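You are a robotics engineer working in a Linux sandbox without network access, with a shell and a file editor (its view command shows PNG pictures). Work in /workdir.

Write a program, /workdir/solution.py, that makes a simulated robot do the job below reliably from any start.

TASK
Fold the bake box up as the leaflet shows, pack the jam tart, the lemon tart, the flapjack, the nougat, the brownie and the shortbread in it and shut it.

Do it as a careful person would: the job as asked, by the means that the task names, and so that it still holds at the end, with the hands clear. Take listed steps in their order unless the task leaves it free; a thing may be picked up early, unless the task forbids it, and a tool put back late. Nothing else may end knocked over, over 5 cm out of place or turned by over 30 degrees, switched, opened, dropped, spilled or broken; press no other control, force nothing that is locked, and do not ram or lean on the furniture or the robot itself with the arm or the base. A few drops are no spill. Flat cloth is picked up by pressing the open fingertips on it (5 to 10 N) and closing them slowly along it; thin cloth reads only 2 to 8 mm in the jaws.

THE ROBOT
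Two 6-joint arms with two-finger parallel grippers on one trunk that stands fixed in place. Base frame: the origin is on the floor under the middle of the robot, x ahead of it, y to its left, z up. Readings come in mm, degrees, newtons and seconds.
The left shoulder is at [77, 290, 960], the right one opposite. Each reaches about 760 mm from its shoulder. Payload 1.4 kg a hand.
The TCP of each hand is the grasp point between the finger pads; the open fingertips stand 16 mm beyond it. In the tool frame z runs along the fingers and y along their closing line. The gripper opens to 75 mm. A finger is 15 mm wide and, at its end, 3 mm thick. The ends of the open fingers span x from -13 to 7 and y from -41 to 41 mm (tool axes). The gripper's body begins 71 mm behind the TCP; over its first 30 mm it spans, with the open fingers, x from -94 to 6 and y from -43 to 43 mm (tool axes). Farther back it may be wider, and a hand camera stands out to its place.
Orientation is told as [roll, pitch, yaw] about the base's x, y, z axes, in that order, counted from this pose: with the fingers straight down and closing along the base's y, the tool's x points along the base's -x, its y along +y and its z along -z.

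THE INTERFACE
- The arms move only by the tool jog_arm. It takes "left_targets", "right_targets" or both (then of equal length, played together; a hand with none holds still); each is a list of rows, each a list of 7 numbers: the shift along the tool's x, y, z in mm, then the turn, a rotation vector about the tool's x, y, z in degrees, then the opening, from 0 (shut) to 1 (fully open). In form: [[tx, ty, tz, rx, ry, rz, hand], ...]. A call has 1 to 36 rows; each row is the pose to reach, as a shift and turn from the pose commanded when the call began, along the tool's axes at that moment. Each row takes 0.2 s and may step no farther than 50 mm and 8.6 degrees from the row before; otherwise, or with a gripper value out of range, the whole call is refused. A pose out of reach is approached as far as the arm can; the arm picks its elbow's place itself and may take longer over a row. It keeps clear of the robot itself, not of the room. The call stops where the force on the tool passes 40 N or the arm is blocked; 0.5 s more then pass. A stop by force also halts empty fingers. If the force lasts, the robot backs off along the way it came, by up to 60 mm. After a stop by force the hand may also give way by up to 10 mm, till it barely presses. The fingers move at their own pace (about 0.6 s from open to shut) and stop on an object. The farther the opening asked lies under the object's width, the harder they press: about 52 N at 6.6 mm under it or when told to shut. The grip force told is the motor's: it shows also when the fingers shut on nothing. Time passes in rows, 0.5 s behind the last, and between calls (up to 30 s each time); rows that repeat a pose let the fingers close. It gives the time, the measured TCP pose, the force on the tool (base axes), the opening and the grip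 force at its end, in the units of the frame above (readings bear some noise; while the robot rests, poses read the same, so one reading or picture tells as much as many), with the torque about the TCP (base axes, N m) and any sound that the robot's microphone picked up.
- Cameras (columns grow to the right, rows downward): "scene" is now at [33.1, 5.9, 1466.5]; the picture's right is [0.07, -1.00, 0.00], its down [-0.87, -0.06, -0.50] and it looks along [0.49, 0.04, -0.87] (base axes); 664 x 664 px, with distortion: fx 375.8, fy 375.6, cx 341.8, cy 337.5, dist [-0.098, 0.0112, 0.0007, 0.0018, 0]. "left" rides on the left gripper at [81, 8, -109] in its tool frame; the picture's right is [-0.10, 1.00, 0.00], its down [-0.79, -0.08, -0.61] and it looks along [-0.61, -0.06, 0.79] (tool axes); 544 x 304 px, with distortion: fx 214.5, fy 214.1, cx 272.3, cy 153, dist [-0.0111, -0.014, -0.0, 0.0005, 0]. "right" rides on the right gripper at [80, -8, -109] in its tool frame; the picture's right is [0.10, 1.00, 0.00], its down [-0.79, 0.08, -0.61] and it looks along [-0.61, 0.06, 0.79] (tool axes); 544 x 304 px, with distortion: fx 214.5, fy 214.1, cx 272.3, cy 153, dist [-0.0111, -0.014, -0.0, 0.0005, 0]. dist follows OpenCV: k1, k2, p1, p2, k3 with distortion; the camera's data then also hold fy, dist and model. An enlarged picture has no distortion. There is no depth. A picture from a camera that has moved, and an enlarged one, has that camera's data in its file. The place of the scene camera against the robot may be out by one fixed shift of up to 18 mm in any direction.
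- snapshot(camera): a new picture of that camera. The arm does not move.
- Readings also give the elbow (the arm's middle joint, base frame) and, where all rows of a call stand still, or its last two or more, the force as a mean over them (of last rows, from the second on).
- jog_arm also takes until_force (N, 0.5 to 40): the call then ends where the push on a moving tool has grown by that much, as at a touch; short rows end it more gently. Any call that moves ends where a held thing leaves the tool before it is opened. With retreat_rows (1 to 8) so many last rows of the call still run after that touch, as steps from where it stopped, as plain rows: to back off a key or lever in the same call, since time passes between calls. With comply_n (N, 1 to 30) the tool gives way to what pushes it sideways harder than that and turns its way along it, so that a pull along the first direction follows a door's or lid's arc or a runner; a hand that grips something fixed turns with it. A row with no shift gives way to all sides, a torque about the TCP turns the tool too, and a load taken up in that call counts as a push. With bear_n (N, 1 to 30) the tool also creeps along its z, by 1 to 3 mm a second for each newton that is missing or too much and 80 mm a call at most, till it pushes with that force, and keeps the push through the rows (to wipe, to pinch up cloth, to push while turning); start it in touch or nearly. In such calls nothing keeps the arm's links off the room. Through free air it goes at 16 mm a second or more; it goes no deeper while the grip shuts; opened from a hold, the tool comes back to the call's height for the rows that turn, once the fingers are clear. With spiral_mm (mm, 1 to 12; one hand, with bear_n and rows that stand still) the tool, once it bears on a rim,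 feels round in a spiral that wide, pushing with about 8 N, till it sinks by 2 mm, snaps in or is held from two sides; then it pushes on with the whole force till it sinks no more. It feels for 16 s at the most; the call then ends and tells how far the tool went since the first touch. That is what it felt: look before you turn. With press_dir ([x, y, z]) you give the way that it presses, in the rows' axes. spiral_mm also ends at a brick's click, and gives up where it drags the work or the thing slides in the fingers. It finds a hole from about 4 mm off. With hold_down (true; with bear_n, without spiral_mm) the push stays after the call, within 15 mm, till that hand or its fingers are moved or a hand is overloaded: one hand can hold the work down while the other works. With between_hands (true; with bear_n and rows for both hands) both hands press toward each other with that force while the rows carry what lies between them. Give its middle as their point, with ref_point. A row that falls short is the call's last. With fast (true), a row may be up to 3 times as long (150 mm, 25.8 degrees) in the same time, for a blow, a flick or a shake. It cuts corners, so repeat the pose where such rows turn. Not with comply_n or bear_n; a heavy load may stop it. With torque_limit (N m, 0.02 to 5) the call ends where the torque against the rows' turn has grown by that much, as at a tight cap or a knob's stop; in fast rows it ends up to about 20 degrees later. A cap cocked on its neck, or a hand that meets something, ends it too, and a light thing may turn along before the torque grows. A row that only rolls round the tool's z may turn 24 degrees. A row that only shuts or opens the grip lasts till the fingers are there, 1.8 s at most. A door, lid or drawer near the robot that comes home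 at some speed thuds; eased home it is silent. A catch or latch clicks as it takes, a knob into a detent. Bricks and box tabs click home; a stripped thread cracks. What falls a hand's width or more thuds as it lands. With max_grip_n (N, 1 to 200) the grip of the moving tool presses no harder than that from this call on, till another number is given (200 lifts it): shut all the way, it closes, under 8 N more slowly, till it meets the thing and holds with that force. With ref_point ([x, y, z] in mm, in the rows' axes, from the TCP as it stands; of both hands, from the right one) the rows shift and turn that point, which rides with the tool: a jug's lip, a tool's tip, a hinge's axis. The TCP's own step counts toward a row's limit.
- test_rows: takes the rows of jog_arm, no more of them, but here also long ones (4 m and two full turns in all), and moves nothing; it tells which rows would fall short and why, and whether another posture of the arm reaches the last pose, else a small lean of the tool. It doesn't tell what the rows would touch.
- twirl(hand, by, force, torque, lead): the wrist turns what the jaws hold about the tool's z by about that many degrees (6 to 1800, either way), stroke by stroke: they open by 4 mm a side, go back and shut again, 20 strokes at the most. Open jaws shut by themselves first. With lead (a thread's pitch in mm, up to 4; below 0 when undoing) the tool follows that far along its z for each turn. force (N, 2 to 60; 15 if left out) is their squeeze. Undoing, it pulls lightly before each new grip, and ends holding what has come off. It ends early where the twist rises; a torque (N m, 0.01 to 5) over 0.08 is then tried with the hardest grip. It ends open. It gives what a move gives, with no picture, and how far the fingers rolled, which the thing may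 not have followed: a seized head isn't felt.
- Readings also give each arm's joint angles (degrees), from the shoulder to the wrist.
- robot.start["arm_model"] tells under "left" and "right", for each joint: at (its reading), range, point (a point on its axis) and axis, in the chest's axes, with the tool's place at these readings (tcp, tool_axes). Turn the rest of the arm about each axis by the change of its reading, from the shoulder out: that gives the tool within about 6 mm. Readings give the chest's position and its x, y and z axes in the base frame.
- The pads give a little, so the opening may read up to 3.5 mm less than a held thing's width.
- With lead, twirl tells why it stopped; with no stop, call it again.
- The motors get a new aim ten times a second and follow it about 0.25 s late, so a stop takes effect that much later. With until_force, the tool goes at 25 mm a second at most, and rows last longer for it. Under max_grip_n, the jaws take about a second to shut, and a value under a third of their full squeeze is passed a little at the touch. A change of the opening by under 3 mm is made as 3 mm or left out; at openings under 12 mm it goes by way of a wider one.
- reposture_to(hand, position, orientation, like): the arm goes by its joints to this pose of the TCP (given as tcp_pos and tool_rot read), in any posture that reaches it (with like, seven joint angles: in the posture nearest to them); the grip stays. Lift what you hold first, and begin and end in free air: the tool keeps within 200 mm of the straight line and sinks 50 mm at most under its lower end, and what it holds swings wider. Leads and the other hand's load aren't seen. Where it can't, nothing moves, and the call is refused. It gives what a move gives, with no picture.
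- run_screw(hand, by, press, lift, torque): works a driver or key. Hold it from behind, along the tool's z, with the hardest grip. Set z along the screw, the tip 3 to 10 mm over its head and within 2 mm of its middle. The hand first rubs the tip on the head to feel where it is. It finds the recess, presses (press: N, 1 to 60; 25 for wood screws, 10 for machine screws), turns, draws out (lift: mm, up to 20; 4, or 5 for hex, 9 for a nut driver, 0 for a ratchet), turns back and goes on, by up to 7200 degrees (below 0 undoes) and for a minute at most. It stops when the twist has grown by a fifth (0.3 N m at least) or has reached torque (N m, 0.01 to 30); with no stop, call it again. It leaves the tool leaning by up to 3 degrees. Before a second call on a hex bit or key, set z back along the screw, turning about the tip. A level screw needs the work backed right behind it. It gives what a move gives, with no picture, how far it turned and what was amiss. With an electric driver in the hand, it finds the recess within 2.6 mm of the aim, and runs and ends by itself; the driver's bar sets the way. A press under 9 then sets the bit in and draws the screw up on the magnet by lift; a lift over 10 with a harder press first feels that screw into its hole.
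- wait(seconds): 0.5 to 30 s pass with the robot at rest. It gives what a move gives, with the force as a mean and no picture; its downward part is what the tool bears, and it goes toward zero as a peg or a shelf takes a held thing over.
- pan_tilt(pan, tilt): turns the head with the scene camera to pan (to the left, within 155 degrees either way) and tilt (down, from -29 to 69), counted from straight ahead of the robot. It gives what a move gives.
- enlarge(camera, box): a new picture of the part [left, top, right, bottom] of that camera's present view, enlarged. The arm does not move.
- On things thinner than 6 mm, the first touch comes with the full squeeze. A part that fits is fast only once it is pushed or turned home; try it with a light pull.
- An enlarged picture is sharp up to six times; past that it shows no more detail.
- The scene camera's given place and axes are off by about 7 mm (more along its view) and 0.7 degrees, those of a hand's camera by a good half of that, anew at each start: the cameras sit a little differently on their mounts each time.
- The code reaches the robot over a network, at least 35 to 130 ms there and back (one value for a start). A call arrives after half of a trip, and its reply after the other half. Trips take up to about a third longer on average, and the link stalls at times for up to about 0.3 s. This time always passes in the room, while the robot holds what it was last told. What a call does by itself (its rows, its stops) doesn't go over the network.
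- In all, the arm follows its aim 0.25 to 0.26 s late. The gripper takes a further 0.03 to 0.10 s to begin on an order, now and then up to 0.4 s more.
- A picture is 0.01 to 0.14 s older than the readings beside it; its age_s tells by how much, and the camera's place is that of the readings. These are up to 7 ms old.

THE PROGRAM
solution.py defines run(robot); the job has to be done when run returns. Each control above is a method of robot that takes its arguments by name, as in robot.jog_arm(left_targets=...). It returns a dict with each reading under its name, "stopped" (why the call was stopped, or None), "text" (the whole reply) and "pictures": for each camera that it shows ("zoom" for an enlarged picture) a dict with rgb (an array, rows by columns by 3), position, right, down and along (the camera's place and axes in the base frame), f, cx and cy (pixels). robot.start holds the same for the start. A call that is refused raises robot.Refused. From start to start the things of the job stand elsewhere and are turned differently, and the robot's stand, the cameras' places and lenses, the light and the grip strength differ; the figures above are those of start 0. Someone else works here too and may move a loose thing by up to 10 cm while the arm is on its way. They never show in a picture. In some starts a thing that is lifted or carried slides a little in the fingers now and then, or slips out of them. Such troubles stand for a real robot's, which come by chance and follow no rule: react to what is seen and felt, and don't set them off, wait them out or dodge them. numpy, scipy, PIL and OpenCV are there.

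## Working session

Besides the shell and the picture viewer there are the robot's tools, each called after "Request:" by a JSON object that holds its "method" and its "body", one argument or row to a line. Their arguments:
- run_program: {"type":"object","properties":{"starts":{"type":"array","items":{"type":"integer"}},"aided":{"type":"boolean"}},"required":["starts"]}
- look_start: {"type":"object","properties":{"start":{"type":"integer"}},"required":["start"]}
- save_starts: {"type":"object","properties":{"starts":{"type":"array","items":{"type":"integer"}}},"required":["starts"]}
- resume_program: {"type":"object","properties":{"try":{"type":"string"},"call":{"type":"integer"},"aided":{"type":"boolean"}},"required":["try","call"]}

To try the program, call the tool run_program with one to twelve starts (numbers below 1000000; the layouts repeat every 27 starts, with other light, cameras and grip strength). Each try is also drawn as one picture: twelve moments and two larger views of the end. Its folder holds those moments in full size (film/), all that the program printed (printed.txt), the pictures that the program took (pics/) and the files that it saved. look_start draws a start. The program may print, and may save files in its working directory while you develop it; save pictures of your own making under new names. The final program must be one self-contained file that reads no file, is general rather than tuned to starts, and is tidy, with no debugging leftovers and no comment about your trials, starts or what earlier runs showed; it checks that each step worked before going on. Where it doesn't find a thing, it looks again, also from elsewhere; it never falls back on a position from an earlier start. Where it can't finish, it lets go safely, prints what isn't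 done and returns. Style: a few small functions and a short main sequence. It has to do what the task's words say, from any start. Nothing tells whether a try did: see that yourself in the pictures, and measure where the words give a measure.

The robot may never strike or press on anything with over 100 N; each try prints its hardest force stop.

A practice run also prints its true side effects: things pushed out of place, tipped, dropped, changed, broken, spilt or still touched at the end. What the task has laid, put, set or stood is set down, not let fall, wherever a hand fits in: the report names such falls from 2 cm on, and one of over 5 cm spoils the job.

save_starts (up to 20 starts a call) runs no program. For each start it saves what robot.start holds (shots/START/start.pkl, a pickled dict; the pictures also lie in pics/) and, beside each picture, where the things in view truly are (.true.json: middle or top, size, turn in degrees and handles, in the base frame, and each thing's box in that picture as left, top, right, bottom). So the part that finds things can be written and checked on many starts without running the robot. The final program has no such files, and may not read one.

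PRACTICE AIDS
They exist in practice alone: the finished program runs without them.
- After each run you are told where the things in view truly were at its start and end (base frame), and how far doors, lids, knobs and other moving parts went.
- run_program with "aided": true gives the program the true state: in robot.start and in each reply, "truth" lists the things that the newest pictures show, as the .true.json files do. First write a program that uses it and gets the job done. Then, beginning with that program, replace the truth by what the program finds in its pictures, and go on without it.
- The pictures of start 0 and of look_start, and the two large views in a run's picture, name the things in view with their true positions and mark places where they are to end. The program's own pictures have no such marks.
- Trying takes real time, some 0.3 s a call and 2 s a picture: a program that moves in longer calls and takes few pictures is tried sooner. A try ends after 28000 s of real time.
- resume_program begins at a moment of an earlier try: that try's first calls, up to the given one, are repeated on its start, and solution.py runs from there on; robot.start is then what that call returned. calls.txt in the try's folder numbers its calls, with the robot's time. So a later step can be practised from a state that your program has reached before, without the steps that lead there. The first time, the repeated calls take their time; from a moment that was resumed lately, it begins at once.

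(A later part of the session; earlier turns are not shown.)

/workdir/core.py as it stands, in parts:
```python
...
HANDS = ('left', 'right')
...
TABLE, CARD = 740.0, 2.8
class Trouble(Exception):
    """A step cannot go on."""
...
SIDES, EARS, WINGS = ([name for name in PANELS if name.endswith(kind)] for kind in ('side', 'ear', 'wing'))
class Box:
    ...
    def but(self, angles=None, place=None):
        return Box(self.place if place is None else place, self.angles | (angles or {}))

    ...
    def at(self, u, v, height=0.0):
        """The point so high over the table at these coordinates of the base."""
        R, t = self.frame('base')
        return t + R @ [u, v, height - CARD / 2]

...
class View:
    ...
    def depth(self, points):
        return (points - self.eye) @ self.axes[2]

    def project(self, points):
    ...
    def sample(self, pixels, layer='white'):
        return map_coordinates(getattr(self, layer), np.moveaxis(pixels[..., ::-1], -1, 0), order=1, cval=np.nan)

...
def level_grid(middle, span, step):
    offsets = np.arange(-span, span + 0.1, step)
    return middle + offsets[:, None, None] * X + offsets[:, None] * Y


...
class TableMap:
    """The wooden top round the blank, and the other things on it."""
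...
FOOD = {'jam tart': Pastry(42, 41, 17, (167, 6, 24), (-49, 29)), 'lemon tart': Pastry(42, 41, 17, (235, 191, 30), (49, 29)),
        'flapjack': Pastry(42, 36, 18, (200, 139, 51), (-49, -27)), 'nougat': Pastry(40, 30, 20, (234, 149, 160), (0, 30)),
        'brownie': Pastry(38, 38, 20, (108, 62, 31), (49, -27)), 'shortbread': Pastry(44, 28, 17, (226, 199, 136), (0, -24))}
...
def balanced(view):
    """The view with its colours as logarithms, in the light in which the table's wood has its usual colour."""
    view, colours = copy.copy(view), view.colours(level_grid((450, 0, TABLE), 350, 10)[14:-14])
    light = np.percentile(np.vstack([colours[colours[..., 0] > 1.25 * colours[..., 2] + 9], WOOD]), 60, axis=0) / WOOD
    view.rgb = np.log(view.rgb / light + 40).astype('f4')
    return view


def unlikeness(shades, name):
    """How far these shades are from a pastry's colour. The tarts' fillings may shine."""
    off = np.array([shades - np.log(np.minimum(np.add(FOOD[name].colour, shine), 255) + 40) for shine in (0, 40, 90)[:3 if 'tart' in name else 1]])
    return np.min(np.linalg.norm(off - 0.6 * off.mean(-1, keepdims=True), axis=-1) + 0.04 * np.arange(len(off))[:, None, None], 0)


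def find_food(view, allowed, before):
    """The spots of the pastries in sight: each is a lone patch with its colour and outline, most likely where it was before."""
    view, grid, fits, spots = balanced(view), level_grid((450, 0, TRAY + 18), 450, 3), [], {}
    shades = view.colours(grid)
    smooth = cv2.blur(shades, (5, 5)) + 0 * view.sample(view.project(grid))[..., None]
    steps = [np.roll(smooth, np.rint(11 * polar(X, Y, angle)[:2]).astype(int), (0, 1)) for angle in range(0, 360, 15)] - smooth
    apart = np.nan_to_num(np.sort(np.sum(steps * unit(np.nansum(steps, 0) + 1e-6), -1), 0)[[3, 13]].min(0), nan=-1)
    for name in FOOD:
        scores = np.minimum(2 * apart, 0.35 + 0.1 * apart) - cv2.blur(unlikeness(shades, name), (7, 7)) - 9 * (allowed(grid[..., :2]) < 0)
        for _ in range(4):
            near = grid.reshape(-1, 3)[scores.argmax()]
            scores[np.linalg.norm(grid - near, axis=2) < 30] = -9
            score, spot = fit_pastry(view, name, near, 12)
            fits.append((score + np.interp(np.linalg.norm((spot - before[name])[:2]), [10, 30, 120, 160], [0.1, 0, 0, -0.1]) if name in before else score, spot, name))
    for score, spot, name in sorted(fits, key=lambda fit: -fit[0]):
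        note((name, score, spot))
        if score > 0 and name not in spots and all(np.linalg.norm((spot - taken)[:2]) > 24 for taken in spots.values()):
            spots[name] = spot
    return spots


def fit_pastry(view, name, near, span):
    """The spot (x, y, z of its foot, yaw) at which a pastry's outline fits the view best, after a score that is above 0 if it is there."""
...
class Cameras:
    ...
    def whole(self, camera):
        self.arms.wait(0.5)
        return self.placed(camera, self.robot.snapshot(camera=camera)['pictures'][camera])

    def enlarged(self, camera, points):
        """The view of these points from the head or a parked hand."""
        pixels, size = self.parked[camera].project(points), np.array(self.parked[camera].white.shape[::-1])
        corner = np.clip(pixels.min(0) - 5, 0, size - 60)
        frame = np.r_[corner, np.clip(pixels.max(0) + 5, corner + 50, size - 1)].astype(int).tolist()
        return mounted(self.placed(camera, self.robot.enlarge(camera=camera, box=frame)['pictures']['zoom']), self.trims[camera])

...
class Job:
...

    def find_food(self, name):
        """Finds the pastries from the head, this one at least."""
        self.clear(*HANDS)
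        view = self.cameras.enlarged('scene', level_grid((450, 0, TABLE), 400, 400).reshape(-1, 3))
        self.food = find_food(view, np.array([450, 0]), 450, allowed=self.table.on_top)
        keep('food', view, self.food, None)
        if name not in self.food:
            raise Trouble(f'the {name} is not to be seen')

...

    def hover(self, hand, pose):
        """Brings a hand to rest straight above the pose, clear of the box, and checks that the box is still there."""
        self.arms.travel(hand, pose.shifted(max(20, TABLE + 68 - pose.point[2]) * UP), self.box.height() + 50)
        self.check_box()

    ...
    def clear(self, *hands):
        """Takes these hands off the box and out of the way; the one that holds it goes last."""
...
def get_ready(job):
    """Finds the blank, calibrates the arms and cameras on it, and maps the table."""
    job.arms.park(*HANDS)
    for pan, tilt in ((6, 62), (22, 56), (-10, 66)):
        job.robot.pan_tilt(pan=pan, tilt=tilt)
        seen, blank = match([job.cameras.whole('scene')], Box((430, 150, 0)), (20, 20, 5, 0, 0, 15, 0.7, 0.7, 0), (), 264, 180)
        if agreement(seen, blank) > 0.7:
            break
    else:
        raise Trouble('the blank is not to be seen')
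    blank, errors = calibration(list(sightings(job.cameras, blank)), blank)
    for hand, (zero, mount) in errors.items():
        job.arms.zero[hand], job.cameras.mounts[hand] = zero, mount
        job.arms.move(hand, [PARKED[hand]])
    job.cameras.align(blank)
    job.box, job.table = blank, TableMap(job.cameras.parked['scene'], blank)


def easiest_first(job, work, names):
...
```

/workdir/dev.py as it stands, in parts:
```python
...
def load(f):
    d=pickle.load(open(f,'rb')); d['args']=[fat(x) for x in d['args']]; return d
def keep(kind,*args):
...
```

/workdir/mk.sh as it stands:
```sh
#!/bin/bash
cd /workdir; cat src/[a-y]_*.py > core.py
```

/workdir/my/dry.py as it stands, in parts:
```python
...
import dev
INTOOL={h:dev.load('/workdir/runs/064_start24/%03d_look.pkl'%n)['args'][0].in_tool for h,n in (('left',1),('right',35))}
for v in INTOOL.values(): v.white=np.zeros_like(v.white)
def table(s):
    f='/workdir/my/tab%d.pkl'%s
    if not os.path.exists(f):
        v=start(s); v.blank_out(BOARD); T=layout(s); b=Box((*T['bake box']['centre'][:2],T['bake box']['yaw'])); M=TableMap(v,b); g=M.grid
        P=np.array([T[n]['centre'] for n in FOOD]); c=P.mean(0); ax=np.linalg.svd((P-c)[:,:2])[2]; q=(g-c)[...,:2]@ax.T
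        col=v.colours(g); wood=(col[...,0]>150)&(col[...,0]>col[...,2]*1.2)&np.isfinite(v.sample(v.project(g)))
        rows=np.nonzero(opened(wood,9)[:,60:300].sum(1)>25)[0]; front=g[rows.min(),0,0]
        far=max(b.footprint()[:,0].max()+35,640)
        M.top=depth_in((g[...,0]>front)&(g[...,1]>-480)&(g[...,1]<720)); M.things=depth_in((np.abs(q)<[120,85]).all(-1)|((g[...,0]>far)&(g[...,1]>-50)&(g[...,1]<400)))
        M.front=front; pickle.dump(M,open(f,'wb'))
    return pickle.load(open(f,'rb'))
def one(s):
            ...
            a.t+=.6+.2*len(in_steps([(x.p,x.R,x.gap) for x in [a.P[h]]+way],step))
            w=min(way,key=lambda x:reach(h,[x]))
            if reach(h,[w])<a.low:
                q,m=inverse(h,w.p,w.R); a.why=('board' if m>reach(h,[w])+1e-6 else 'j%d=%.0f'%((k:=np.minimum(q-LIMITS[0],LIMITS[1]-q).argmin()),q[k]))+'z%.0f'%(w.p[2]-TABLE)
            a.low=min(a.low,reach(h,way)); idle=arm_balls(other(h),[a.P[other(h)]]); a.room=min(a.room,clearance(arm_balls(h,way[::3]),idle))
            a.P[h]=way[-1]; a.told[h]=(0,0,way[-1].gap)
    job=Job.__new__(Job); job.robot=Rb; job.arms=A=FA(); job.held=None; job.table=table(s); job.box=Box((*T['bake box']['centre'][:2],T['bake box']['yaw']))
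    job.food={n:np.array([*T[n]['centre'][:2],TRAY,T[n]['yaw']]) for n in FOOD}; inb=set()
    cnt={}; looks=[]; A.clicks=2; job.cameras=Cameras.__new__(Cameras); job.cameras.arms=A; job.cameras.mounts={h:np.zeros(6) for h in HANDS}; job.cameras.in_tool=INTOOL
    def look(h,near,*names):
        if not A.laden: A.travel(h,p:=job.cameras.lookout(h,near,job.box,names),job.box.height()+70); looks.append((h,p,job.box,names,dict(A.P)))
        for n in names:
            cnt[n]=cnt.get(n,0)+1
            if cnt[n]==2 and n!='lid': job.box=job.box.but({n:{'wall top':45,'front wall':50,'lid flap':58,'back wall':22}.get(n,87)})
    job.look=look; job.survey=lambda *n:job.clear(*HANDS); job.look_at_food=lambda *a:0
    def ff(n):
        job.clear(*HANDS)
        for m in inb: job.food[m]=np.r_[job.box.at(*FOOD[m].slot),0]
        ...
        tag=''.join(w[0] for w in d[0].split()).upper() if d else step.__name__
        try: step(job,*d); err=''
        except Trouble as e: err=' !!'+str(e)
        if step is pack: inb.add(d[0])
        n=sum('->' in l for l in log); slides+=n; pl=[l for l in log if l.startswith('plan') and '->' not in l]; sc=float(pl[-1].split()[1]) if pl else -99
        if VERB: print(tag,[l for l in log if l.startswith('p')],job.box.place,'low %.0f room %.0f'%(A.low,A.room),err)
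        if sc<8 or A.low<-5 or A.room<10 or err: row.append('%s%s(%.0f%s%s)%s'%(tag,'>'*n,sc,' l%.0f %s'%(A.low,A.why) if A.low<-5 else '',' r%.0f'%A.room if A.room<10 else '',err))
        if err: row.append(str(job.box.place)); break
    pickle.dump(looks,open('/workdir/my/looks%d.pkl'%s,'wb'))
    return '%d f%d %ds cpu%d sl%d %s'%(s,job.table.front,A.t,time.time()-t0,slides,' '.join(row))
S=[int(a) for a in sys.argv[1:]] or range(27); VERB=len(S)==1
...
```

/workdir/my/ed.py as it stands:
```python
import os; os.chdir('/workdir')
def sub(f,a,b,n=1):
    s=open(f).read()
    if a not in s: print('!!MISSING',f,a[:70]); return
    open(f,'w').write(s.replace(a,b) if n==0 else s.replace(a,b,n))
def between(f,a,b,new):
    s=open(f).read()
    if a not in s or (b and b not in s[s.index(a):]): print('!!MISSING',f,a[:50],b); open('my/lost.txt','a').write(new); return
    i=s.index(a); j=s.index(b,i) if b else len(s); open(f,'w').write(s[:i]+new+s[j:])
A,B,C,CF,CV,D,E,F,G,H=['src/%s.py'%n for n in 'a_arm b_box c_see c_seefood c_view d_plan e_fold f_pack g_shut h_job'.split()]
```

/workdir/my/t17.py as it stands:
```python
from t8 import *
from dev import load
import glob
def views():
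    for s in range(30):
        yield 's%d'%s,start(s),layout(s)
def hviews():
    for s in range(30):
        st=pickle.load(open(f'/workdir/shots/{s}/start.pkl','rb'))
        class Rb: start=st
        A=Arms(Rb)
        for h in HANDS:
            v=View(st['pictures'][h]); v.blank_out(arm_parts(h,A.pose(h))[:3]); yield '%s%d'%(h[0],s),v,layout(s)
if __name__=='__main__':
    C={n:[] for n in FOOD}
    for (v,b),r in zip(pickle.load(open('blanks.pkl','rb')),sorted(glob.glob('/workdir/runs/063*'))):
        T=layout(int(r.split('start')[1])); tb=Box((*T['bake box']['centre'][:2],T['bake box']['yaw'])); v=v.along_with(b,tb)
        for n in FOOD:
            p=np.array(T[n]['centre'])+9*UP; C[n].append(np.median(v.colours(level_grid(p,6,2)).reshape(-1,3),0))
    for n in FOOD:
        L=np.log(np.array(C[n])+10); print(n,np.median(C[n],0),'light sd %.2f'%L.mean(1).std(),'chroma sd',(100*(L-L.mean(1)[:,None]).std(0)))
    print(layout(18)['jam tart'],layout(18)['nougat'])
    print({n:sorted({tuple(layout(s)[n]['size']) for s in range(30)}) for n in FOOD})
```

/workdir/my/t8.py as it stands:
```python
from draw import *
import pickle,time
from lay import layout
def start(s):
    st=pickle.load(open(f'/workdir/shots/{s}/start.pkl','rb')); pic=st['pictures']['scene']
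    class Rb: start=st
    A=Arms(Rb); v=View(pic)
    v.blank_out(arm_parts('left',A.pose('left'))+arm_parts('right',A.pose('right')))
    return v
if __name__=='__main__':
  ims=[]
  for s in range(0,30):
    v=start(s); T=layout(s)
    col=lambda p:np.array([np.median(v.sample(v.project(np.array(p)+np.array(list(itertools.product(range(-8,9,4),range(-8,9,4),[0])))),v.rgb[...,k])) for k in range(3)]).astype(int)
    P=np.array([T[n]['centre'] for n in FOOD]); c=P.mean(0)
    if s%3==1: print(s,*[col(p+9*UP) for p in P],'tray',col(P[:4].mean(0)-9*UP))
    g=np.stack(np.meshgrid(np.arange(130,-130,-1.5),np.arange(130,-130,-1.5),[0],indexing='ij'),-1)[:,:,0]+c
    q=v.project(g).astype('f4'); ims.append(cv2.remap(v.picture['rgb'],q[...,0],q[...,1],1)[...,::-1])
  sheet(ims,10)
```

```bash
cd /workdir && PYTHONPATH=my python3 - <<'E'
from ed import *
between(CF,"    off = np.array([shades","def find_food",'''    shines = (-25, 0, 30, 60, 100) if 'tart' in name else [0]
    off = np.array([shades - np.log(np.clip(np.add(FOOD[name].colour, shine), 0, 255) + 40) for shine in shines])
    return np.linalg.norm(off - 0.6 * off.mean(-1, keepdims=True), axis=-1).min(0) * (0.7 if 'tart' in name else 1)


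''')
between(H,"    def find_food(self","    def hover",'''    def find_food(self, *names):
        """Finds the pastries from the head, these at least."""
        self.clear(*HANDS)
        spots = [spot[:3] for spot in self.food.values()] + [self.box.at(0, 0)]
        for middles, span in [(spots, 125)] * bool(self.food) + [([(450, 0, TABLE)], 400)]:
            view = self.cameras.enlarged('scene', np.vstack([level_grid(middle, span, span) for middle in middles]).reshape(-1, 3))
            found = find_food(view, self.table.on_top, self.food)
            keep('food', view, found, self.food)
            self.food |= found
            if set(names) <= set(found):
                return
        raise Trouble(f'the {min(set(names) - set(found))} is not to be seen')

    def look_at_food(self, hand, name):
        view = self.cameras.whole(hand)
        score, spot = fit_pastry(balanced(view), name, self.food[name], 24)
        keep('food', view, {name: spot}, self.food[name])
        if score < 0:
            raise Trouble(f'the {name} is not where it was')
        self.food = {n: was + (spot - self.food[name]) * [1, 1, 0, 0] for n, was in self.food.items()} | {name: spot}

''')
sub(H,"TableMap(job.cameras.parked['scene'], blank)\n","TableMap(job.cameras.parked['scene'], blank)\n    job.find_food()\n")
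E
./mk.sh; cd my; python3 f2.py; cat > f4.py <<'E'
from t17 import *
for n in (74,77,80,83,86,89,92,95,98):
    d=load('/workdir/runs/065_start36/%03d_food.pkl'%n); v=balanced(d['args'][0]); r=[]
    for k,t in d['food'].items():
        if np.isfinite(v.sample(v.project(level_grid(t[:3],10,10)))).all() and v.depth(t[:3])<260:
            s,p=fit_pastry(v,k,t[:3]+[8,-8,0],24); r.append('%s %.2f %s bg %.2f'%(k[:2],s,(p-t)[[0,1,3]].astype(int),fit_pastry(v,k,np.array([420,-120,0]),15)[0]))
    print(n,list(d['args'][1]),*r)
E
python3 f4.py
```

```text
cpu 2.064839458
jam tart 44 true [12.7 17.9 27.6] bg [-30.8   4.6  15.3] oth [ 6.1 15.4 21.8]
lemon tart 43 true [-100.    21.9   27.7] bg [-19.   16.4  34.1] oth [14.6 22.7 26.1] s14FV(-1.00 0.34 0.26sh)
flapjack 43 true [18.5 22.1 30.1] bg [-23.3  -6.6  10.7] oth [-5.2  8.4 15.4]
nougat 42 true [-100.    21.4   35.5] bg [-20.5  -0.2   8.1] oth [ 9.1 16.5 19.3] e97MV(-1.00 -0.04 0.09sh)
brownie 44 true [14.  18.2 29.3] bg [-1.7 11.9 17.1] oth [-19.5 -11.    6.1]
shortbread 41 true [20.  29.3 42.5] bg [-0.2 22.2 24.4] oth [-100.     7.4   18.3]
74 ['jam tart'] ja 0.37 [  9 -11  85] bg -0.70 le 0.34 [ 12 -12  97] bg 0.32 fl 0.32 [ 12  -9 181] bg -0.24
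77 ['lemon tart'] le 0.32 [ 14 -12  97] bg 0.30 fl 0.39 [ 17  -8 181] bg -0.39 no 0.47 [ 18 -11 183] bg -0.60
80 ['flapjack'] fl 0.43 [  2 -11 180] bg -0.56 br 0.50 [ -2 -17 171] bg -0.20
83 ['nougat'] no 0.25 [  0 -11 177] bg -0.43 sh 0.32 [ -4 -17 174] bg -0.41
86 ['nougat'] no 0.29 [  0 -11 177] bg -0.40 sh 0.35 [ -2 -12 179] bg -0.38
89 ['nougat'] no 0.28 [  0 -11 177] bg -0.41 sh 0.34 [ -2 -12 175] bg -0.38
92 ['nougat'] no 0.24 [ -1 -11 180] bg -0.44 sh 0.31 [  8   2 185] bg -0.40
95 ['brownie']
98 ['brownie'] sh 0.33 [ -1 -12 170] bg -0.20
```

```bash
cd /workdir && PYTHONPATH=my python3 - <<'E'
from ed import *
sub(CF,"(-25, 0, 30, 60, 100)","(-25, 0, 25, 55)"); sub(CF,"(0.7 if 'tart'","(0.8 if 'tart'")
f='my/dry.py'
between(f,"INTOOL={","def table","")
between(f,"    cnt={}; looks","    def ff(n):",'''    cnt={}; A.clicks=2
    def survey():
        job.clear(*HANDS)
        if job.creases_at_work==('wall top','inner wall'): job.box=job.box.but({'inner wall':20}); return
        for n in job.creases_at_work[:1]:
            cnt[n]=cnt.get(n,0)+1
            if cnt[n]==2 or n in EARS or n=='front wall' and cnt[n]==1: job.box=job.box.but({n:{'wall top':25,'front wall':50,'lid flap':58,'back wall':90}.get(n,87)})
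    job.survey=survey; job.look_at_food=job.check_box=lambda *a:0
''')
sub(f,"    pickle.dump(looks,open('/workdir/my/looks%d.pkl'%s,'wb'))\n","")
E
./mk.sh; cd my; time python3 dry.py 0 1 3 6 11 26
```

```text
0 f256 862s cpu36 sl5 
1 f260 831s cpu41 sl4 
3 f224 864s cpu55 sl7 
6 f288 886s cpu50 sl8 
11 f220 844s cpu40 sl5 shut(15 l-10 j3=98z193)
26 f224 870s cpu42 sl6 
real	2m15.900s
user	4m14.847s
sys	0m10.405s
```

```bash
cd /workdir && cat > solution.py <<'E'
import sys; sys.path.insert(0,'/workdir')
import dev
def run(robot): dev.run(robot,True)
E
```

```text
(no output)
```

Request:
{"method": "run_program", "body": {
  "starts": [33,53,38,28,30,50,60,62,64,66],
  "aided": true
}}

```text
start 33: the program crashed; ended at 87 s after 48 calls; force stops 0; side effects: none; picture: runs/067_start33/film.png
truly, at the start (base frame, mm): bake box middle [559.0, 244.0, 741.0], turned 32.0 degrees; jam tart middle [459.0, -244.0, 752.0], turned -14.0 degrees; bake box inside top [558.0, 246.0, 743.0], turned 32.0 degrees; lemon tart middle [531.0, -269.0, 752.0], turned -26.0 degrees; flapjack middle [484.0, -174.0, 753.0], turned -15.0 degrees; nougat middle [555.0, -199.0, 754.0], turned -22.0 degrees; brownie middle [508.0, -103.0, 754.0], turned -11.0 degrees; shortbread middle [580.0, -128.0, 752.0], turned -24.0 degrees; bake box left side middle [462.0, 183.0, 741.0], turned to 0.0 degrees (shut 90.0, open 0.0); bake box left back ear middle [409.0, 267.0, 741.0], turned to 0.0 degrees (shut 90.0, open 0.0); bake box left front ear middle [517.0, 96.0, 741.0], turned to -0.0 degrees (shut 90.0, open 0.0); bake box left lid wing middle [364.0, 356.0, 741.0], turned to 0.0 degrees (shut 90.0, open 0.0); bake box back wall middle [505.0, 329.0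, 741.0], turned to -0.0 degrees (shut 90.0, open 0.0); bake box front wall middle [613.0, 160.0, 741.0], turned to -0.0 degrees (shut 90.0, open 0.0); bake box wall top middle [627.0, 137.0, 741.0], turned to -0.0 degrees (shut 90.0, open 0.0); bake box inner wall middle [641.0, 115.0, 741.0], turned to 0.0 degrees (shut 90.0, open 0.0)
truly, at the end (base frame, mm): bake box middle [559.0, 244.0, 741.0], turned 32.0 degrees; jam tart middle [459.0, -244.0, 752.0], turned -14.0 degrees; bake box inside top [558.0, 246.0, 743.0], turned 32.0 degrees; lemon tart middle [531.0, -269.0, 752.0], turned -26.0 degrees; flapjack middle [484.0, -174.0, 753.0], turned -15.0 degrees; nougat middle [555.0, -199.0, 754.0], turned -22.0 degrees; brownie middle [508.0, -103.0, 754.0], turned -11.0 degrees; shortbread middle [580.0, -128.0, 752.0], turned -24.0 degrees; bake box lid flap middle [406.0, 486.0, 741.0], turned to 0.0 degrees (shut 90.0, open 0.0); bake box left lid wing middle [364.0, 356.0, 741.0], turned to 0.0 degrees (shut 90.0, open 0.0); bake box lid middle [455.0, 409.0, 741.0], turned to 0.0 degrees (shut 90.0, open 0.0); bake box left back ear middle [409.0, 267.0, 741.0], turned to 0.0 degrees (shut 90.0, open 0.0); bake box right lid wing middle [542.0, 468.0, 741.0], turned to 0.0 degrees (shut 90.0, open 0.0); bake box back wall middle [505.0, 329.0, 741.0], turned to -0.0 degrees (shut 90.0, open 0.0); baking tray middle [520.0, -186.0, 744.0], turned -19.0 degrees
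truly, parts that move: bake box left side turns from 90 (shut) to 0 (open) degrees: 0 at the start, 0 to 0 on the way, 0 at the end; bake box left back ear turns from 90 (shut) to 0 (open) degrees: 0 at the start, 0 to 0 on the way, 0 at the end; bake box left front ear turns from 90 (shut) to 0 (open) degrees: -0 at the start, -0 to -0 on the way, -0 at the end; bake box left lid wing turns from 90 (shut) to 0 (open) degrees: 0 at the start, 0 to 0 on the way, 0 at the end; bake box back wall turns from 90 (shut) to 0 (open) degrees: -0 at the start, -0 to -0 on the way, -0 at the end; bake box front wall turns from 90 (shut) to 0 (open) degrees: -0 at the start, -0 to -0 on the way, -0 at the end; bake box wall top turns from 90 (shut) to 0 (open) degrees: -0 at the start, -0 to -0 on the way, -0 at the end; bake box inner wall turns from 90 (shut) to 0 (open) degrees: 0 at the start, 0 to 0 on the way, 0 at the end
Traceback (most recent call last):
  File "solution.py", line 3, in run
    def run(robot): dev.run(robot,True)
                    ~~~~~~~^^^^^^^^^^^^
  File "/workdir/dev.py", line 93, in run
    guarded(core.run,robot)
    ~~~~~~~^^^^^^^^^^^^^^^^
  File "/workdir/dev.py", line 87, in guarded
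    try: f(*a)
         ~^^^^
  File "/workdir/core.py", line 1673, in run
    job.do(step, *details)
    ~~~~~~^^^^^^^^^^^^^^^^
  File "/workdir/core.py", line 1615, in do
    return step(self, *details)
  File "/workdir/core.py", line 1638, in get_ready
    job.find_food()
    ~~~~~~~~~~~~~^^
  File "/workdir/core.py", line 1522, in find_food
    found = find_food(view, self.table.on_top, self.food)
  File "/workdir/core.py", line 714, in find_food
    note((name, score, spot))
    ~~~~^^^^^^^^^^^^^^^^^^^^^
  File "/workdir/dev.py", line 19, in note
    if tag.startswith('==') and D.job.box: save_state(tag)
       ^^^^^^^^^^^^^^
AttributeError: 'tuple' object has no attribute 'startswith'

start 53: the program crashed; ended at 95 s after 48 calls; force stops 0; side effects: none; picture: runs/067_start53/film.png
truly, at the start (base frame, mm): bake box middle [345.0, 235.0, 741.0], turned -15.0 degrees; jam tart middle [228.0, -167.0, 752.0], turned 0.0 degrees; bake box inside top [345.0, 236.0, 743.0], turned -15.0 degrees; lemon tart middle [304.0, -173.0, 752.0], turned -12.0 degrees; flapjack middle [235.0, -93.0, 753.0], turned -1.0 degrees; nougat middle [310.0, -99.0, 754.0], turned -8.0 degrees; brownie middle [241.0, -18.0, 754.0], turned 3.0 degrees; shortbread middle [316.0, -24.0, 752.0], turned -10.0 degrees; bake box wall top middle [312.0, 112.0, 741.0], turned to -0.0 degrees (shut 90.0, open 0.0); bake box inner wall middle [305.0, 86.0, 741.0], turned to 0.0 degrees (shut 90.0, open 0.0); bake box front wall middle [319.0, 138.0, 741.0], turned to -0.0 degrees (shut 90.0, open 0.0); baking tray middle [272.0, -96.0, 744.0], turned -5.0 degrees; bake box right front ear middle [430.0, 106.0, 741.0], turned to -0.0 degrees (shut 90.0, open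 0.0); bake box left front ear middle [207.0, 165.0, 741.0], turned to -0.0 degrees (shut 90.0, open 0.0); bake box right side middle [456.0, 205.0, 741.0], turned to 0.0 degrees (shut 90.0, open 0.0); bake box left side middle [234.0, 264.0, 741.0], turned to 0.0 degrees (shut 90.0, open 0.0)
truly, at the end (base frame, mm): bake box middle [345.0, 235.0, 741.0], turned -15.0 degrees; jam tart middle [228.0, -167.0, 752.0], turned 0.0 degrees; bake box inside top [345.0, 236.0, 743.0], turned -15.0 degrees; lemon tart middle [304.0, -173.0, 752.0], turned -12.0 degrees; flapjack middle [235.0, -93.0, 753.0], turned -1.0 degrees; nougat middle [310.0, -99.0, 754.0], turned -8.0 degrees; brownie middle [241.0, -18.0, 754.0], turned 3.0 degrees; shortbread middle [316.0, -24.0, 752.0], turned -10.0 degrees; bake box left lid wing middle [294.0, 453.0, 741.0], turned to 0.0 degrees (shut 90.0, open 0.0); bake box left back ear middle [259.0, 361.0, 741.0], turned to 0.0 degrees (shut 90.0, open 0.0); bake box lid middle [395.0, 424.0, 741.0], turned to 0.0 degrees (shut 90.0, open 0.0); bake box lid flap middle [418.0, 511.0, 741.0], turned to 0.0 degrees (shut 90.0, open 0.0); bake box back wall middle [371.0, 332.0, 741.0], turned to -0.0 degrees (shut 90.0, open 0.0); bake box left side middle [234.0, 264.0, 741.0], turned to 0.0 degrees (shut 90.0, open 0.0); bake box right lid wing middle [497.0, 399.0, 741.0], turned to 0.0 degrees (shut 90.0, open 0.0); bake box right back ear middle [482.0, 302.0, 741.0], turned to 0.0 degrees (shut 90.0, open 0.0)
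truly, parts that move: bake box wall top turns from 90 (shut) to 0 (open) degrees: -0 at the start, -0 to -0 on the way, -0 at the end; bake box inner wall turns from 90 (shut) to 0 (open) degrees: 0 at the start, 0 to 0 on the way, 0 at the end; bake box front wall turns from 90 (shut) to 0 (open) degrees: -0 at the start, -0 to -0 on the way, -0 at the end; bake box right front ear turns from 90 (shut) to 0 (open) degrees: -0 at the start, -0 to -0 on the way, -0 at the end; bake box left front ear turns from 90 (shut) to 0 (open) degrees: -0 at the start, -0 to -0 on the way, -0 at the end; bake box right side turns from 90 (shut) to 0 (open) degrees: 0 at the start, 0 to 0 on the way, 0 at the end; bake box left side turns from 90 (shut) to 0 (open) degrees: 0 at the start, 0 to 0 on the way, 0 at the end; bake box left lid wing turns from 90 (shut) to 0 (open) degrees: 0 at the start, 0 to 0 on the way, 0 at the end
Traceback (most recent call last):
  File "solution.py", line 3, in run
    def run(robot): dev.run(robot,True)
                    ~~~~~~~^^^^^^^^^^^^
  File "/workdir/dev.py", line 93, in run
    guarded(core.run,robot)
    ~~~~~~~^^^^^^^^^^^^^^^^
  File "/workdir/dev.py", line 87, in guarded
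    try: f(*a)
         ~^^^^
  File "/workdir/core.py", line 1673, in run
    job.do(step, *details)
    ~~~~~~^^^^^^^^^^^^^^^^
  File "/workdir/core.py", line 1615, in do
    return step(self, *details)
  File "/workdir/core.py", line 1638, in get_ready
    job.find_food()
    ~~~~~~~~~~~~~^^
  File "/workdir/core.py", line 1522, in find_food
    found = find_food(view, self.table.on_top, self.food)
  File "/workdir/core.py", line 714, in find_food
    note((name, score, spot))
    ~~~~^^^^^^^^^^^^^^^^^^^^^
  File "/workdir/dev.py", line 19, in note
    if tag.startswith('==') and D.job.box: save_state(tag)
       ^^^^^^^^^^^^^^
AttributeError: 'tuple' object has no attribute 'startswith'

start 38: the program crashed; ended at 97 s after 48 calls; force stops 0; side effects: none; picture: runs/067_start38/film.png
truly, at the start (base frame, mm): bake box middle [394.0, 178.0, 741.0], turned -37.0 degrees; jam tart middle [528.0, -101.0, 752.0], turned -163.0 degrees; bake box inside top [395.0, 179.0, 743.0], turned -37.0 degrees; lemon tart middle [454.0, -116.0, 752.0], turned -175.0 degrees; flapjack middle [543.0, -174.0, 753.0], turned -164.0 degrees; nougat middle [469.0, -190.0, 754.0], turned -171.0 degrees; brownie middle [558.0, -248.0, 754.0], turned -160.0 degrees; shortbread middle [484.0, -263.0, 752.0], turned -173.0 degrees; bake box inner wall middle [300.0, 56.0, 741.0], turned to 0.0 degrees (shut 90.0, open 0.0); bake box wall top middle [316.0, 77.0, 741.0], turned to -0.0 degrees (shut 90.0, open 0.0); bake box front wall middle [333.0, 98.0, 741.0], turned to -0.0 degrees (shut 90.0, open 0.0); bake box left front ear middle [240.0, 167.0, 741.0], turned to -0.0 degrees (shut 90.0, open 0.0); bake box right front ear middle [423.0, 27.0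, 741.0], turned to -0.0 degrees (shut 90.0, open 0.0); baking tray middle [506.0, -182.0, 744.0], turned -168.0 degrees; bake box left side middle [302.0, 248.0, 741.0], turned to 0.0 degrees (shut 90.0, open 0.0); bake box right side middle [485.0, 108.0, 741.0], turned to 0.0 degrees (shut 90.0, open 0.0)
truly, at the end (base frame, mm): bake box middle [394.0, 178.0, 741.0], turned -37.0 degrees; jam tart middle [528.0, -101.0, 752.0], turned -163.0 degrees; bake box inside top [395.0, 179.0, 743.0], turned -37.0 degrees; lemon tart middle [454.0, -116.0, 752.0], turned -175.0 degrees; flapjack middle [543.0, -174.0, 753.0], turned -164.0 degrees; nougat middle [469.0, -190.0, 754.0], turned -171.0 degrees; brownie middle [558.0, -248.0, 754.0], turned -160.0 degrees; shortbread middle [484.0, -263.0, 752.0], turned -173.0 degrees; bake box left back ear middle [363.0, 327.0, 741.0], turned to 0.0 degrees (shut 90.0, open 0.0); bake box left lid wing middle [431.0, 399.0, 741.0], turned to 0.0 degrees (shut 90.0, open 0.0); bake box left side middle [302.0, 248.0, 741.0], turned to 0.0 degrees (shut 90.0, open 0.0); bake box lid middle [513.0, 333.0, 741.0], turned to 0.0 degrees (shut 90.0, open 0.0); bake box back wall middle [455.0, 257.0, 741.0], turned to -0.0 degrees (shut 90.0, open 0.0); bake box left front ear middle [240.0, 167.0, 741.0], turned to -0.0 degrees (shut 90.0, open 0.0); bake box lid flap middle [568.0, 405.0, 741.0], turned to 0.0 degrees (shut 90.0, open 0.0); baking tray middle [506.0, -182.0, 744.0], turned -168.0 degrees
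truly, parts that move: bake box inner wall turns from 90 (shut) to 0 (open) degrees: 0 at the start, 0 to 0 on the way, 0 at the end; bake box wall top turns from 90 (shut) to 0 (open) degrees: -0 at the start, -0 to -0 on the way, -0 at the end; bake box front wall turns from 90 (shut) to 0 (open) degrees: -0 at the start, -0 to -0 on the way, -0 at the end; bake box left front ear turns from 90 (shut) to 0 (open) degrees: -0 at the start, -0 to -0 on the way, -0 at the end; bake box right front ear turns from 90 (shut) to 0 (open) degrees: -0 at the start, -0 to -0 on the way, -0 at the end; bake box left side turns from 90 (shut) to 0 (open) degrees: 0 at the start, 0 to 0 on the way, 0 at the end; bake box right side turns from 90 (shut) to 0 (open) degrees: 0 at the start, 0 to 0 on the way, 0 at the end; bake box left back ear turns from 90 (shut) to 0 (open) degrees: 0 at the start, 0 to 0 on the way, 0 at the end
Traceback (most recent call last):
  File "solution.py", line 3, in run
    def run(robot): dev.run(robot,True)
                    ~~~~~~~^^^^^^^^^^^^
  File "/workdir/dev.py", line 93, in run
    guarded(core.run,robot)
    ~~~~~~~^^^^^^^^^^^^^^^^
  File "/workdir/dev.py", line 87, in guarded
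    try: f(*a)
         ~^^^^
  File "/workdir/core.py", line 1673, in run
    job.do(step, *details)
    ~~~~~~^^^^^^^^^^^^^^^^
  File "/workdir/core.py", line 1615, in do
    return step(self, *details)
  File "/workdir/core.py", line 1638, in get_ready
    job.find_food()
    ~~~~~~~~~~~~~^^
  File "/workdir/core.py", line 1522, in find_food
    found = find_food(view, self.table.on_top, self.food)
  File "/workdir/core.py", line 714, in find_food
    note((name, score, spot))
    ~~~~^^^^^^^^^^^^^^^^^^^^^
  File "/workdir/dev.py", line 19, in note
    if tag.startswith('==') and D.job.box: save_state(tag)
       ^^^^^^^^^^^^^^
AttributeError: 'tuple' object has no attribute 'startswith'

start 28: the program ran to its end; ended at 463 s after 229 calls; force stops 0; side effects: none; picture: runs/067_start28/film.png
truly, at the start (base frame, mm): bake box middle [486.0, 249.0, 741.0], turned -9.0 degrees; jam tart middle [431.0, -115.0, 752.0], turned -65.0 degrees; bake box inside top [486.0, 250.0, 743.0], turned -9.0 degrees; lemon tart middle [457.0, -186.0, 752.0], turned -77.0 degrees; flapjack middle [501.0, -89.0, 753.0], turned -66.0 degrees; nougat middle [528.0, -160.0, 754.0], turned -73.0 degrees; brownie middle [571.0, -62.0, 754.0], turned -62.0 degrees; shortbread middle [598.0, -134.0, 752.0], turned -75.0 degrees; bake box left front ear middle [356.0, 166.0, 741.0], turned to -0.0 degrees (shut 90.0, open 0.0); bake box left side middle [372.0, 267.0, 741.0], turned to 0.0 degrees (shut 90.0, open 0.0); bake box inner wall middle [461.0, 97.0, 741.0], turned to 0.0 degrees (shut 90.0, open 0.0); bake box wall top middle [465.0, 123.0, 741.0], turned to -0.0 degrees (shut 90.0, open 0.0); bake box front wall middle [470.0, 150.0, 741.0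], turned to -0.0 degrees (shut 90.0, open 0.0); baking tray middle [514.0, -124.0, 744.0], turned -70.0 degrees; bake box left back ear middle [388.0, 365.0, 741.0], turned to 0.0 degrees (shut 90.0, open 0.0); bake box right front ear middle [583.0, 129.0, 741.0], turned to -0.0 degrees (shut 90.0, open 0.0)
truly, at the end (base frame, mm): bake box middle [486.0, 249.0, 741.0], turned -9.0 degrees; jam tart middle [431.0, -115.0, 752.0], turned -65.0 degrees; bake box inside top [486.0, 250.0, 743.0], turned -9.0 degrees; lemon tart middle [457.0, -186.0, 752.0], turned -77.0 degrees; flapjack middle [501.0, -89.0, 753.0], turned -66.0 degrees; nougat middle [528.0, -160.0, 754.0], turned -73.0 degrees; brownie middle [571.0, -62.0, 754.0], turned -62.0 degrees; shortbread middle [598.0, -134.0, 752.0], turned -75.0 degrees; bake box left lid wing middle [413.0, 461.0, 741.0], turned to 0.0 degrees (shut 90.0, open 0.0); bake box left back ear middle [388.0, 365.0, 741.0], turned to 0.0 degrees (shut 90.0, open 0.0); bake box left side middle [372.0, 267.0, 741.0], turned to 0.0 degrees (shut 90.0, open 0.0); bake box lid middle [516.0, 441.0, 741.0], turned to 0.0 degrees (shut 90.0, open 0.0); bake box lid flap middle [531.0, 531.0, 741.0], turned to 0.0 degrees (shut 90.0, open 0.0); bake box back wall middle [501.0, 348.0, 741.0], turned to -0.0 degrees (shut 90.0, open 0.0); bake box left front ear middle [356.0, 166.0, 741.0], turned to -0.0 degrees (shut 90.0, open 0.0)
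truly, parts that move: bake box left front ear turns from 90 (shut) to 0 (open) degrees: -0 at the start, -0 to -0 on the way, -0 at the end; bake box left side turns from 90 (shut) to 0 (open) degrees: 0 at the start, 0 to 0 on the way, 0 at the end; bake box inner wall turns from 90 (shut) to 0 (open) degrees: 0 at the start, 0 to 0 on the way, 0 at the end; bake box wall top turns from 90 (shut) to 0 (open) degrees: -0 at the start, -0 to -0 on the way, -0 at the end; bake box front wall turns from 90 (shut) to 0 (open) degrees: -0 at the start, -0 to -0 on the way, -0 at the end; bake box left back ear turns from 90 (shut) to 0 (open) degrees: 0 at the start, 0 to 0 on the way, 0 at the end; bake box right front ear turns from 90 (shut) to 0 (open) degrees: -0 at the start, -0 to -0 on the way, -0 at the end; bake box left lid wing turns from 90 (shut) to 0 (open) degrees: 0 at the start, 0 to 0 on the way, 0 at the end
Not done from this step on: get ready (the blank has been moved)

start 30: the program crashed; ended at 93 s after 48 calls; force stops 0; side effects: none; picture: runs/067_start30/film.png
truly, at the start (base frame, mm): bake box middle [416.0, 239.0, 741.0], turned -98.0 degrees; jam tart middle [296.0, -145.0, 752.0], turned -26.0 degrees; bake box inside top [418.0, 239.0, 743.0], turned -98.0 degrees; lemon tart middle [361.0, -185.0, 752.0], turned -38.0 degrees; flapjack middle [335.0, -81.0, 753.0], turned -27.0 degrees; nougat middle [400.0, -121.0, 754.0], turned -34.0 degrees; brownie middle [374.0, -17.0, 754.0], turned -23.0 degrees; shortbread middle [439.0, -57.0, 752.0], turned -36.0 degrees; bake box right front ear middle [299.0, 140.0, 741.0], turned to -0.0 degrees (shut 90.0, open 0.0); bake box right side middle [401.0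, 125.0, 741.0], turned to 0.0 degrees (shut 90.0, open 0.0); bake box front wall middle [317.0, 253.0, 741.0], turned to -0.0 degrees (shut 90.0, open 0.0); bake box wall top middle [290.0, 257.0, 741.0], turned to -0.0 degrees (shut 90.0, open 0.0); bake box inner wall middle [264.0, 260.0, 741.0], turned to 0.0 degrees (shut 90.0, open 0.0); bake box right back ear middle [499.0, 112.0, 741.0], turned to 0.0 degrees (shut 90.0, open 0.0); baking tray middle [367.0, -101.0, 744.0], turned -31.0 degrees; bake box back wall middle [516.0, 226.0, 741.0], turned to -0.0 degrees (shut 90.0, open 0.0)
truly, at the end (base frame, mm): bake box middle [416.0, 239.0, 741.0], turned -98.0 degrees; jam tart middle [296.0, -145.0, 752.0], turned -26.0 degrees; bake box inside top [418.0, 239.0, 743.0], turned -98.0 degrees; lemon tart middle [361.0, -185.0, 752.0], turned -38.0 degrees; flapjack middle [335.0, -81.0, 753.0], turned -27.0 degrees; nougat middle [400.0, -121.0, 754.0], turned -34.0 degrees; brownie middle [374.0, -17.0, 754.0], turned -23.0 degrees; shortbread middle [439.0, -57.0, 752.0], turned -36.0 degrees; bake box left front ear middle [331.0, 367.0, 741.0], turned to -0.0 degrees (shut 90.0, open 0.0); bake box inner wall middle [264.0, 260.0, 741.0], turned to 0.0 degrees (shut 90.0, open 0.0); bake box wall top middle [290.0, 257.0, 741.0], turned to -0.0 degrees (shut 90.0, open 0.0); bake box left side middle [432.0, 354.0, 741.0], turned to 0.0 degrees (shut 90.0, open 0.0); bake box front wall middle [317.0, 253.0, 741.0], turned to -0.0 degrees (shut 90.0, open 0.0); bake box left back ear middle [531.0, 340.0, 741.0], turned to 0.0 degrees (shut 90.0, open 0.0); baking tray middle [367.0, -101.0, 744.0], turned -31.0 degrees
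truly, parts that move: bake box right front ear turns from 90 (shut) to 0 (open) degrees: -0 at the start, -0 to -0 on the way, -0 at the end; bake box right side turns from 90 (shut) to 0 (open) degrees: 0 at the start, 0 to 0 on the way, 0 at the end; bake box front wall turns from 90 (shut) to 0 (open) degrees: -0 at the start, -0 to -0 on the way, -0 at the end; bake box wall top turns from 90 (shut) to 0 (open) degrees: -0 at the start, -0 to -0 on the way, -0 at the end; bake box inner wall turns from 90 (shut) to 0 (open) degrees: 0 at the start, 0 to 0 on the way, 0 at the end; bake box right back ear turns from 90 (shut) to 0 (open) degrees: 0 at the start, 0 to 0 on the way, 0 at the end; bake box back wall turns from 90 (shut) to 0 (open) degrees: -0 at the start, -0 to -0 on the way, -0 at the end; bake box left front ear turns from 90 (shut) to 0 (open) degrees: -0 at the start, -0 to -0 on the way, -0 at the end
Traceback (most recent call last):
  File "solution.py", line 3, in run
    def run(robot): dev.run(robot,True)
                    ~~~~~~~^^^^^^^^^^^^
  File "/workdir/dev.py", line 93, in run
    guarded(core.run,robot)
    ~~~~~~~^^^^^^^^^^^^^^^^
  File "/workdir/dev.py", line 87, in guarded
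    try: f(*a)
         ~^^^^
  File "/workdir/core.py", line 1673, in run
    job.do(step, *details)
    ~~~~~~^^^^^^^^^^^^^^^^
  File "/workdir/core.py", line 1615, in do
    return step(self, *details)
  File "/workdir/core.py", line 1638, in get_ready
    job.find_food()
    ~~~~~~~~~~~~~^^
  File "/workdir/core.py", line 1522, in find_food
    found = find_food(view, self.table.on_top, self.food)
  File "/workdir/core.py", line 714, in find_food
    note((name, score, spot))
    ~~~~^^^^^^^^^^^^^^^^^^^^^
  File "/workdir/dev.py", line 19, in note
    if tag.startswith('==') and D.job.box: save_state(tag)
       ^^^^^^^^^^^^^^
AttributeError: 'tuple' object has no attribute 'startswith'

start 50: the program crashed; ended at 96 s after 48 calls; force stops 0; side effects: none; picture: runs/067_start50/film.png
truly, at the start (base frame, mm): bake box middle [453.0, 111.0, 741.0], turned 4.0 degrees; jam tart middle [549.0, -159.0, 752.0], turned -133.0 degrees; bake box inside top [453.0, 113.0, 743.0], turned 4.0 degrees; lemon tart middle [493.0, -211.0, 752.0], turned -145.0 degrees; flapjack middle [599.0, -215.0, 753.0], turned -134.0 degrees; nougat middle [543.0, -266.0, 754.0], turned -141.0 degrees; brownie middle [650.0, -270.0, 754.0], turned -130.0 degrees; shortbread middle [594.0, -321.0, 752.0], turned -143.0 degrees; bake box left side middle [338.0, 102.0, 741.0], turned to 0.0 degrees (shut 90.0, open 0.0); bake box left front ear middle [346.0, 0.0, 741.0], turned to -0.0 degrees (shut 90.0, open 0.0); bake box left back ear middle [331.0, 202.0, 741.0], turned to 0.0 degrees (shut 90.0, open 0.0); bake box front wall middle [461.0, 11.0, 741.0], turned to -0.0 degrees (shut 90.0, open 0.0); bake box wall top middle [463.0, -16.0, 741.0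], turned to -0.0 degrees (shut 90.0, open 0.0); bake box back wall middle [445.0, 211.0, 741.0], turned to -0.0 degrees (shut 90.0, open 0.0); bake box inner wall middle [465.0, -42.0, 741.0], turned to 0.0 degrees (shut 90.0, open 0.0); bake box left lid wing middle [333.0, 301.0, 741.0], turned to 0.0 degrees (shut 90.0, open 0.0)
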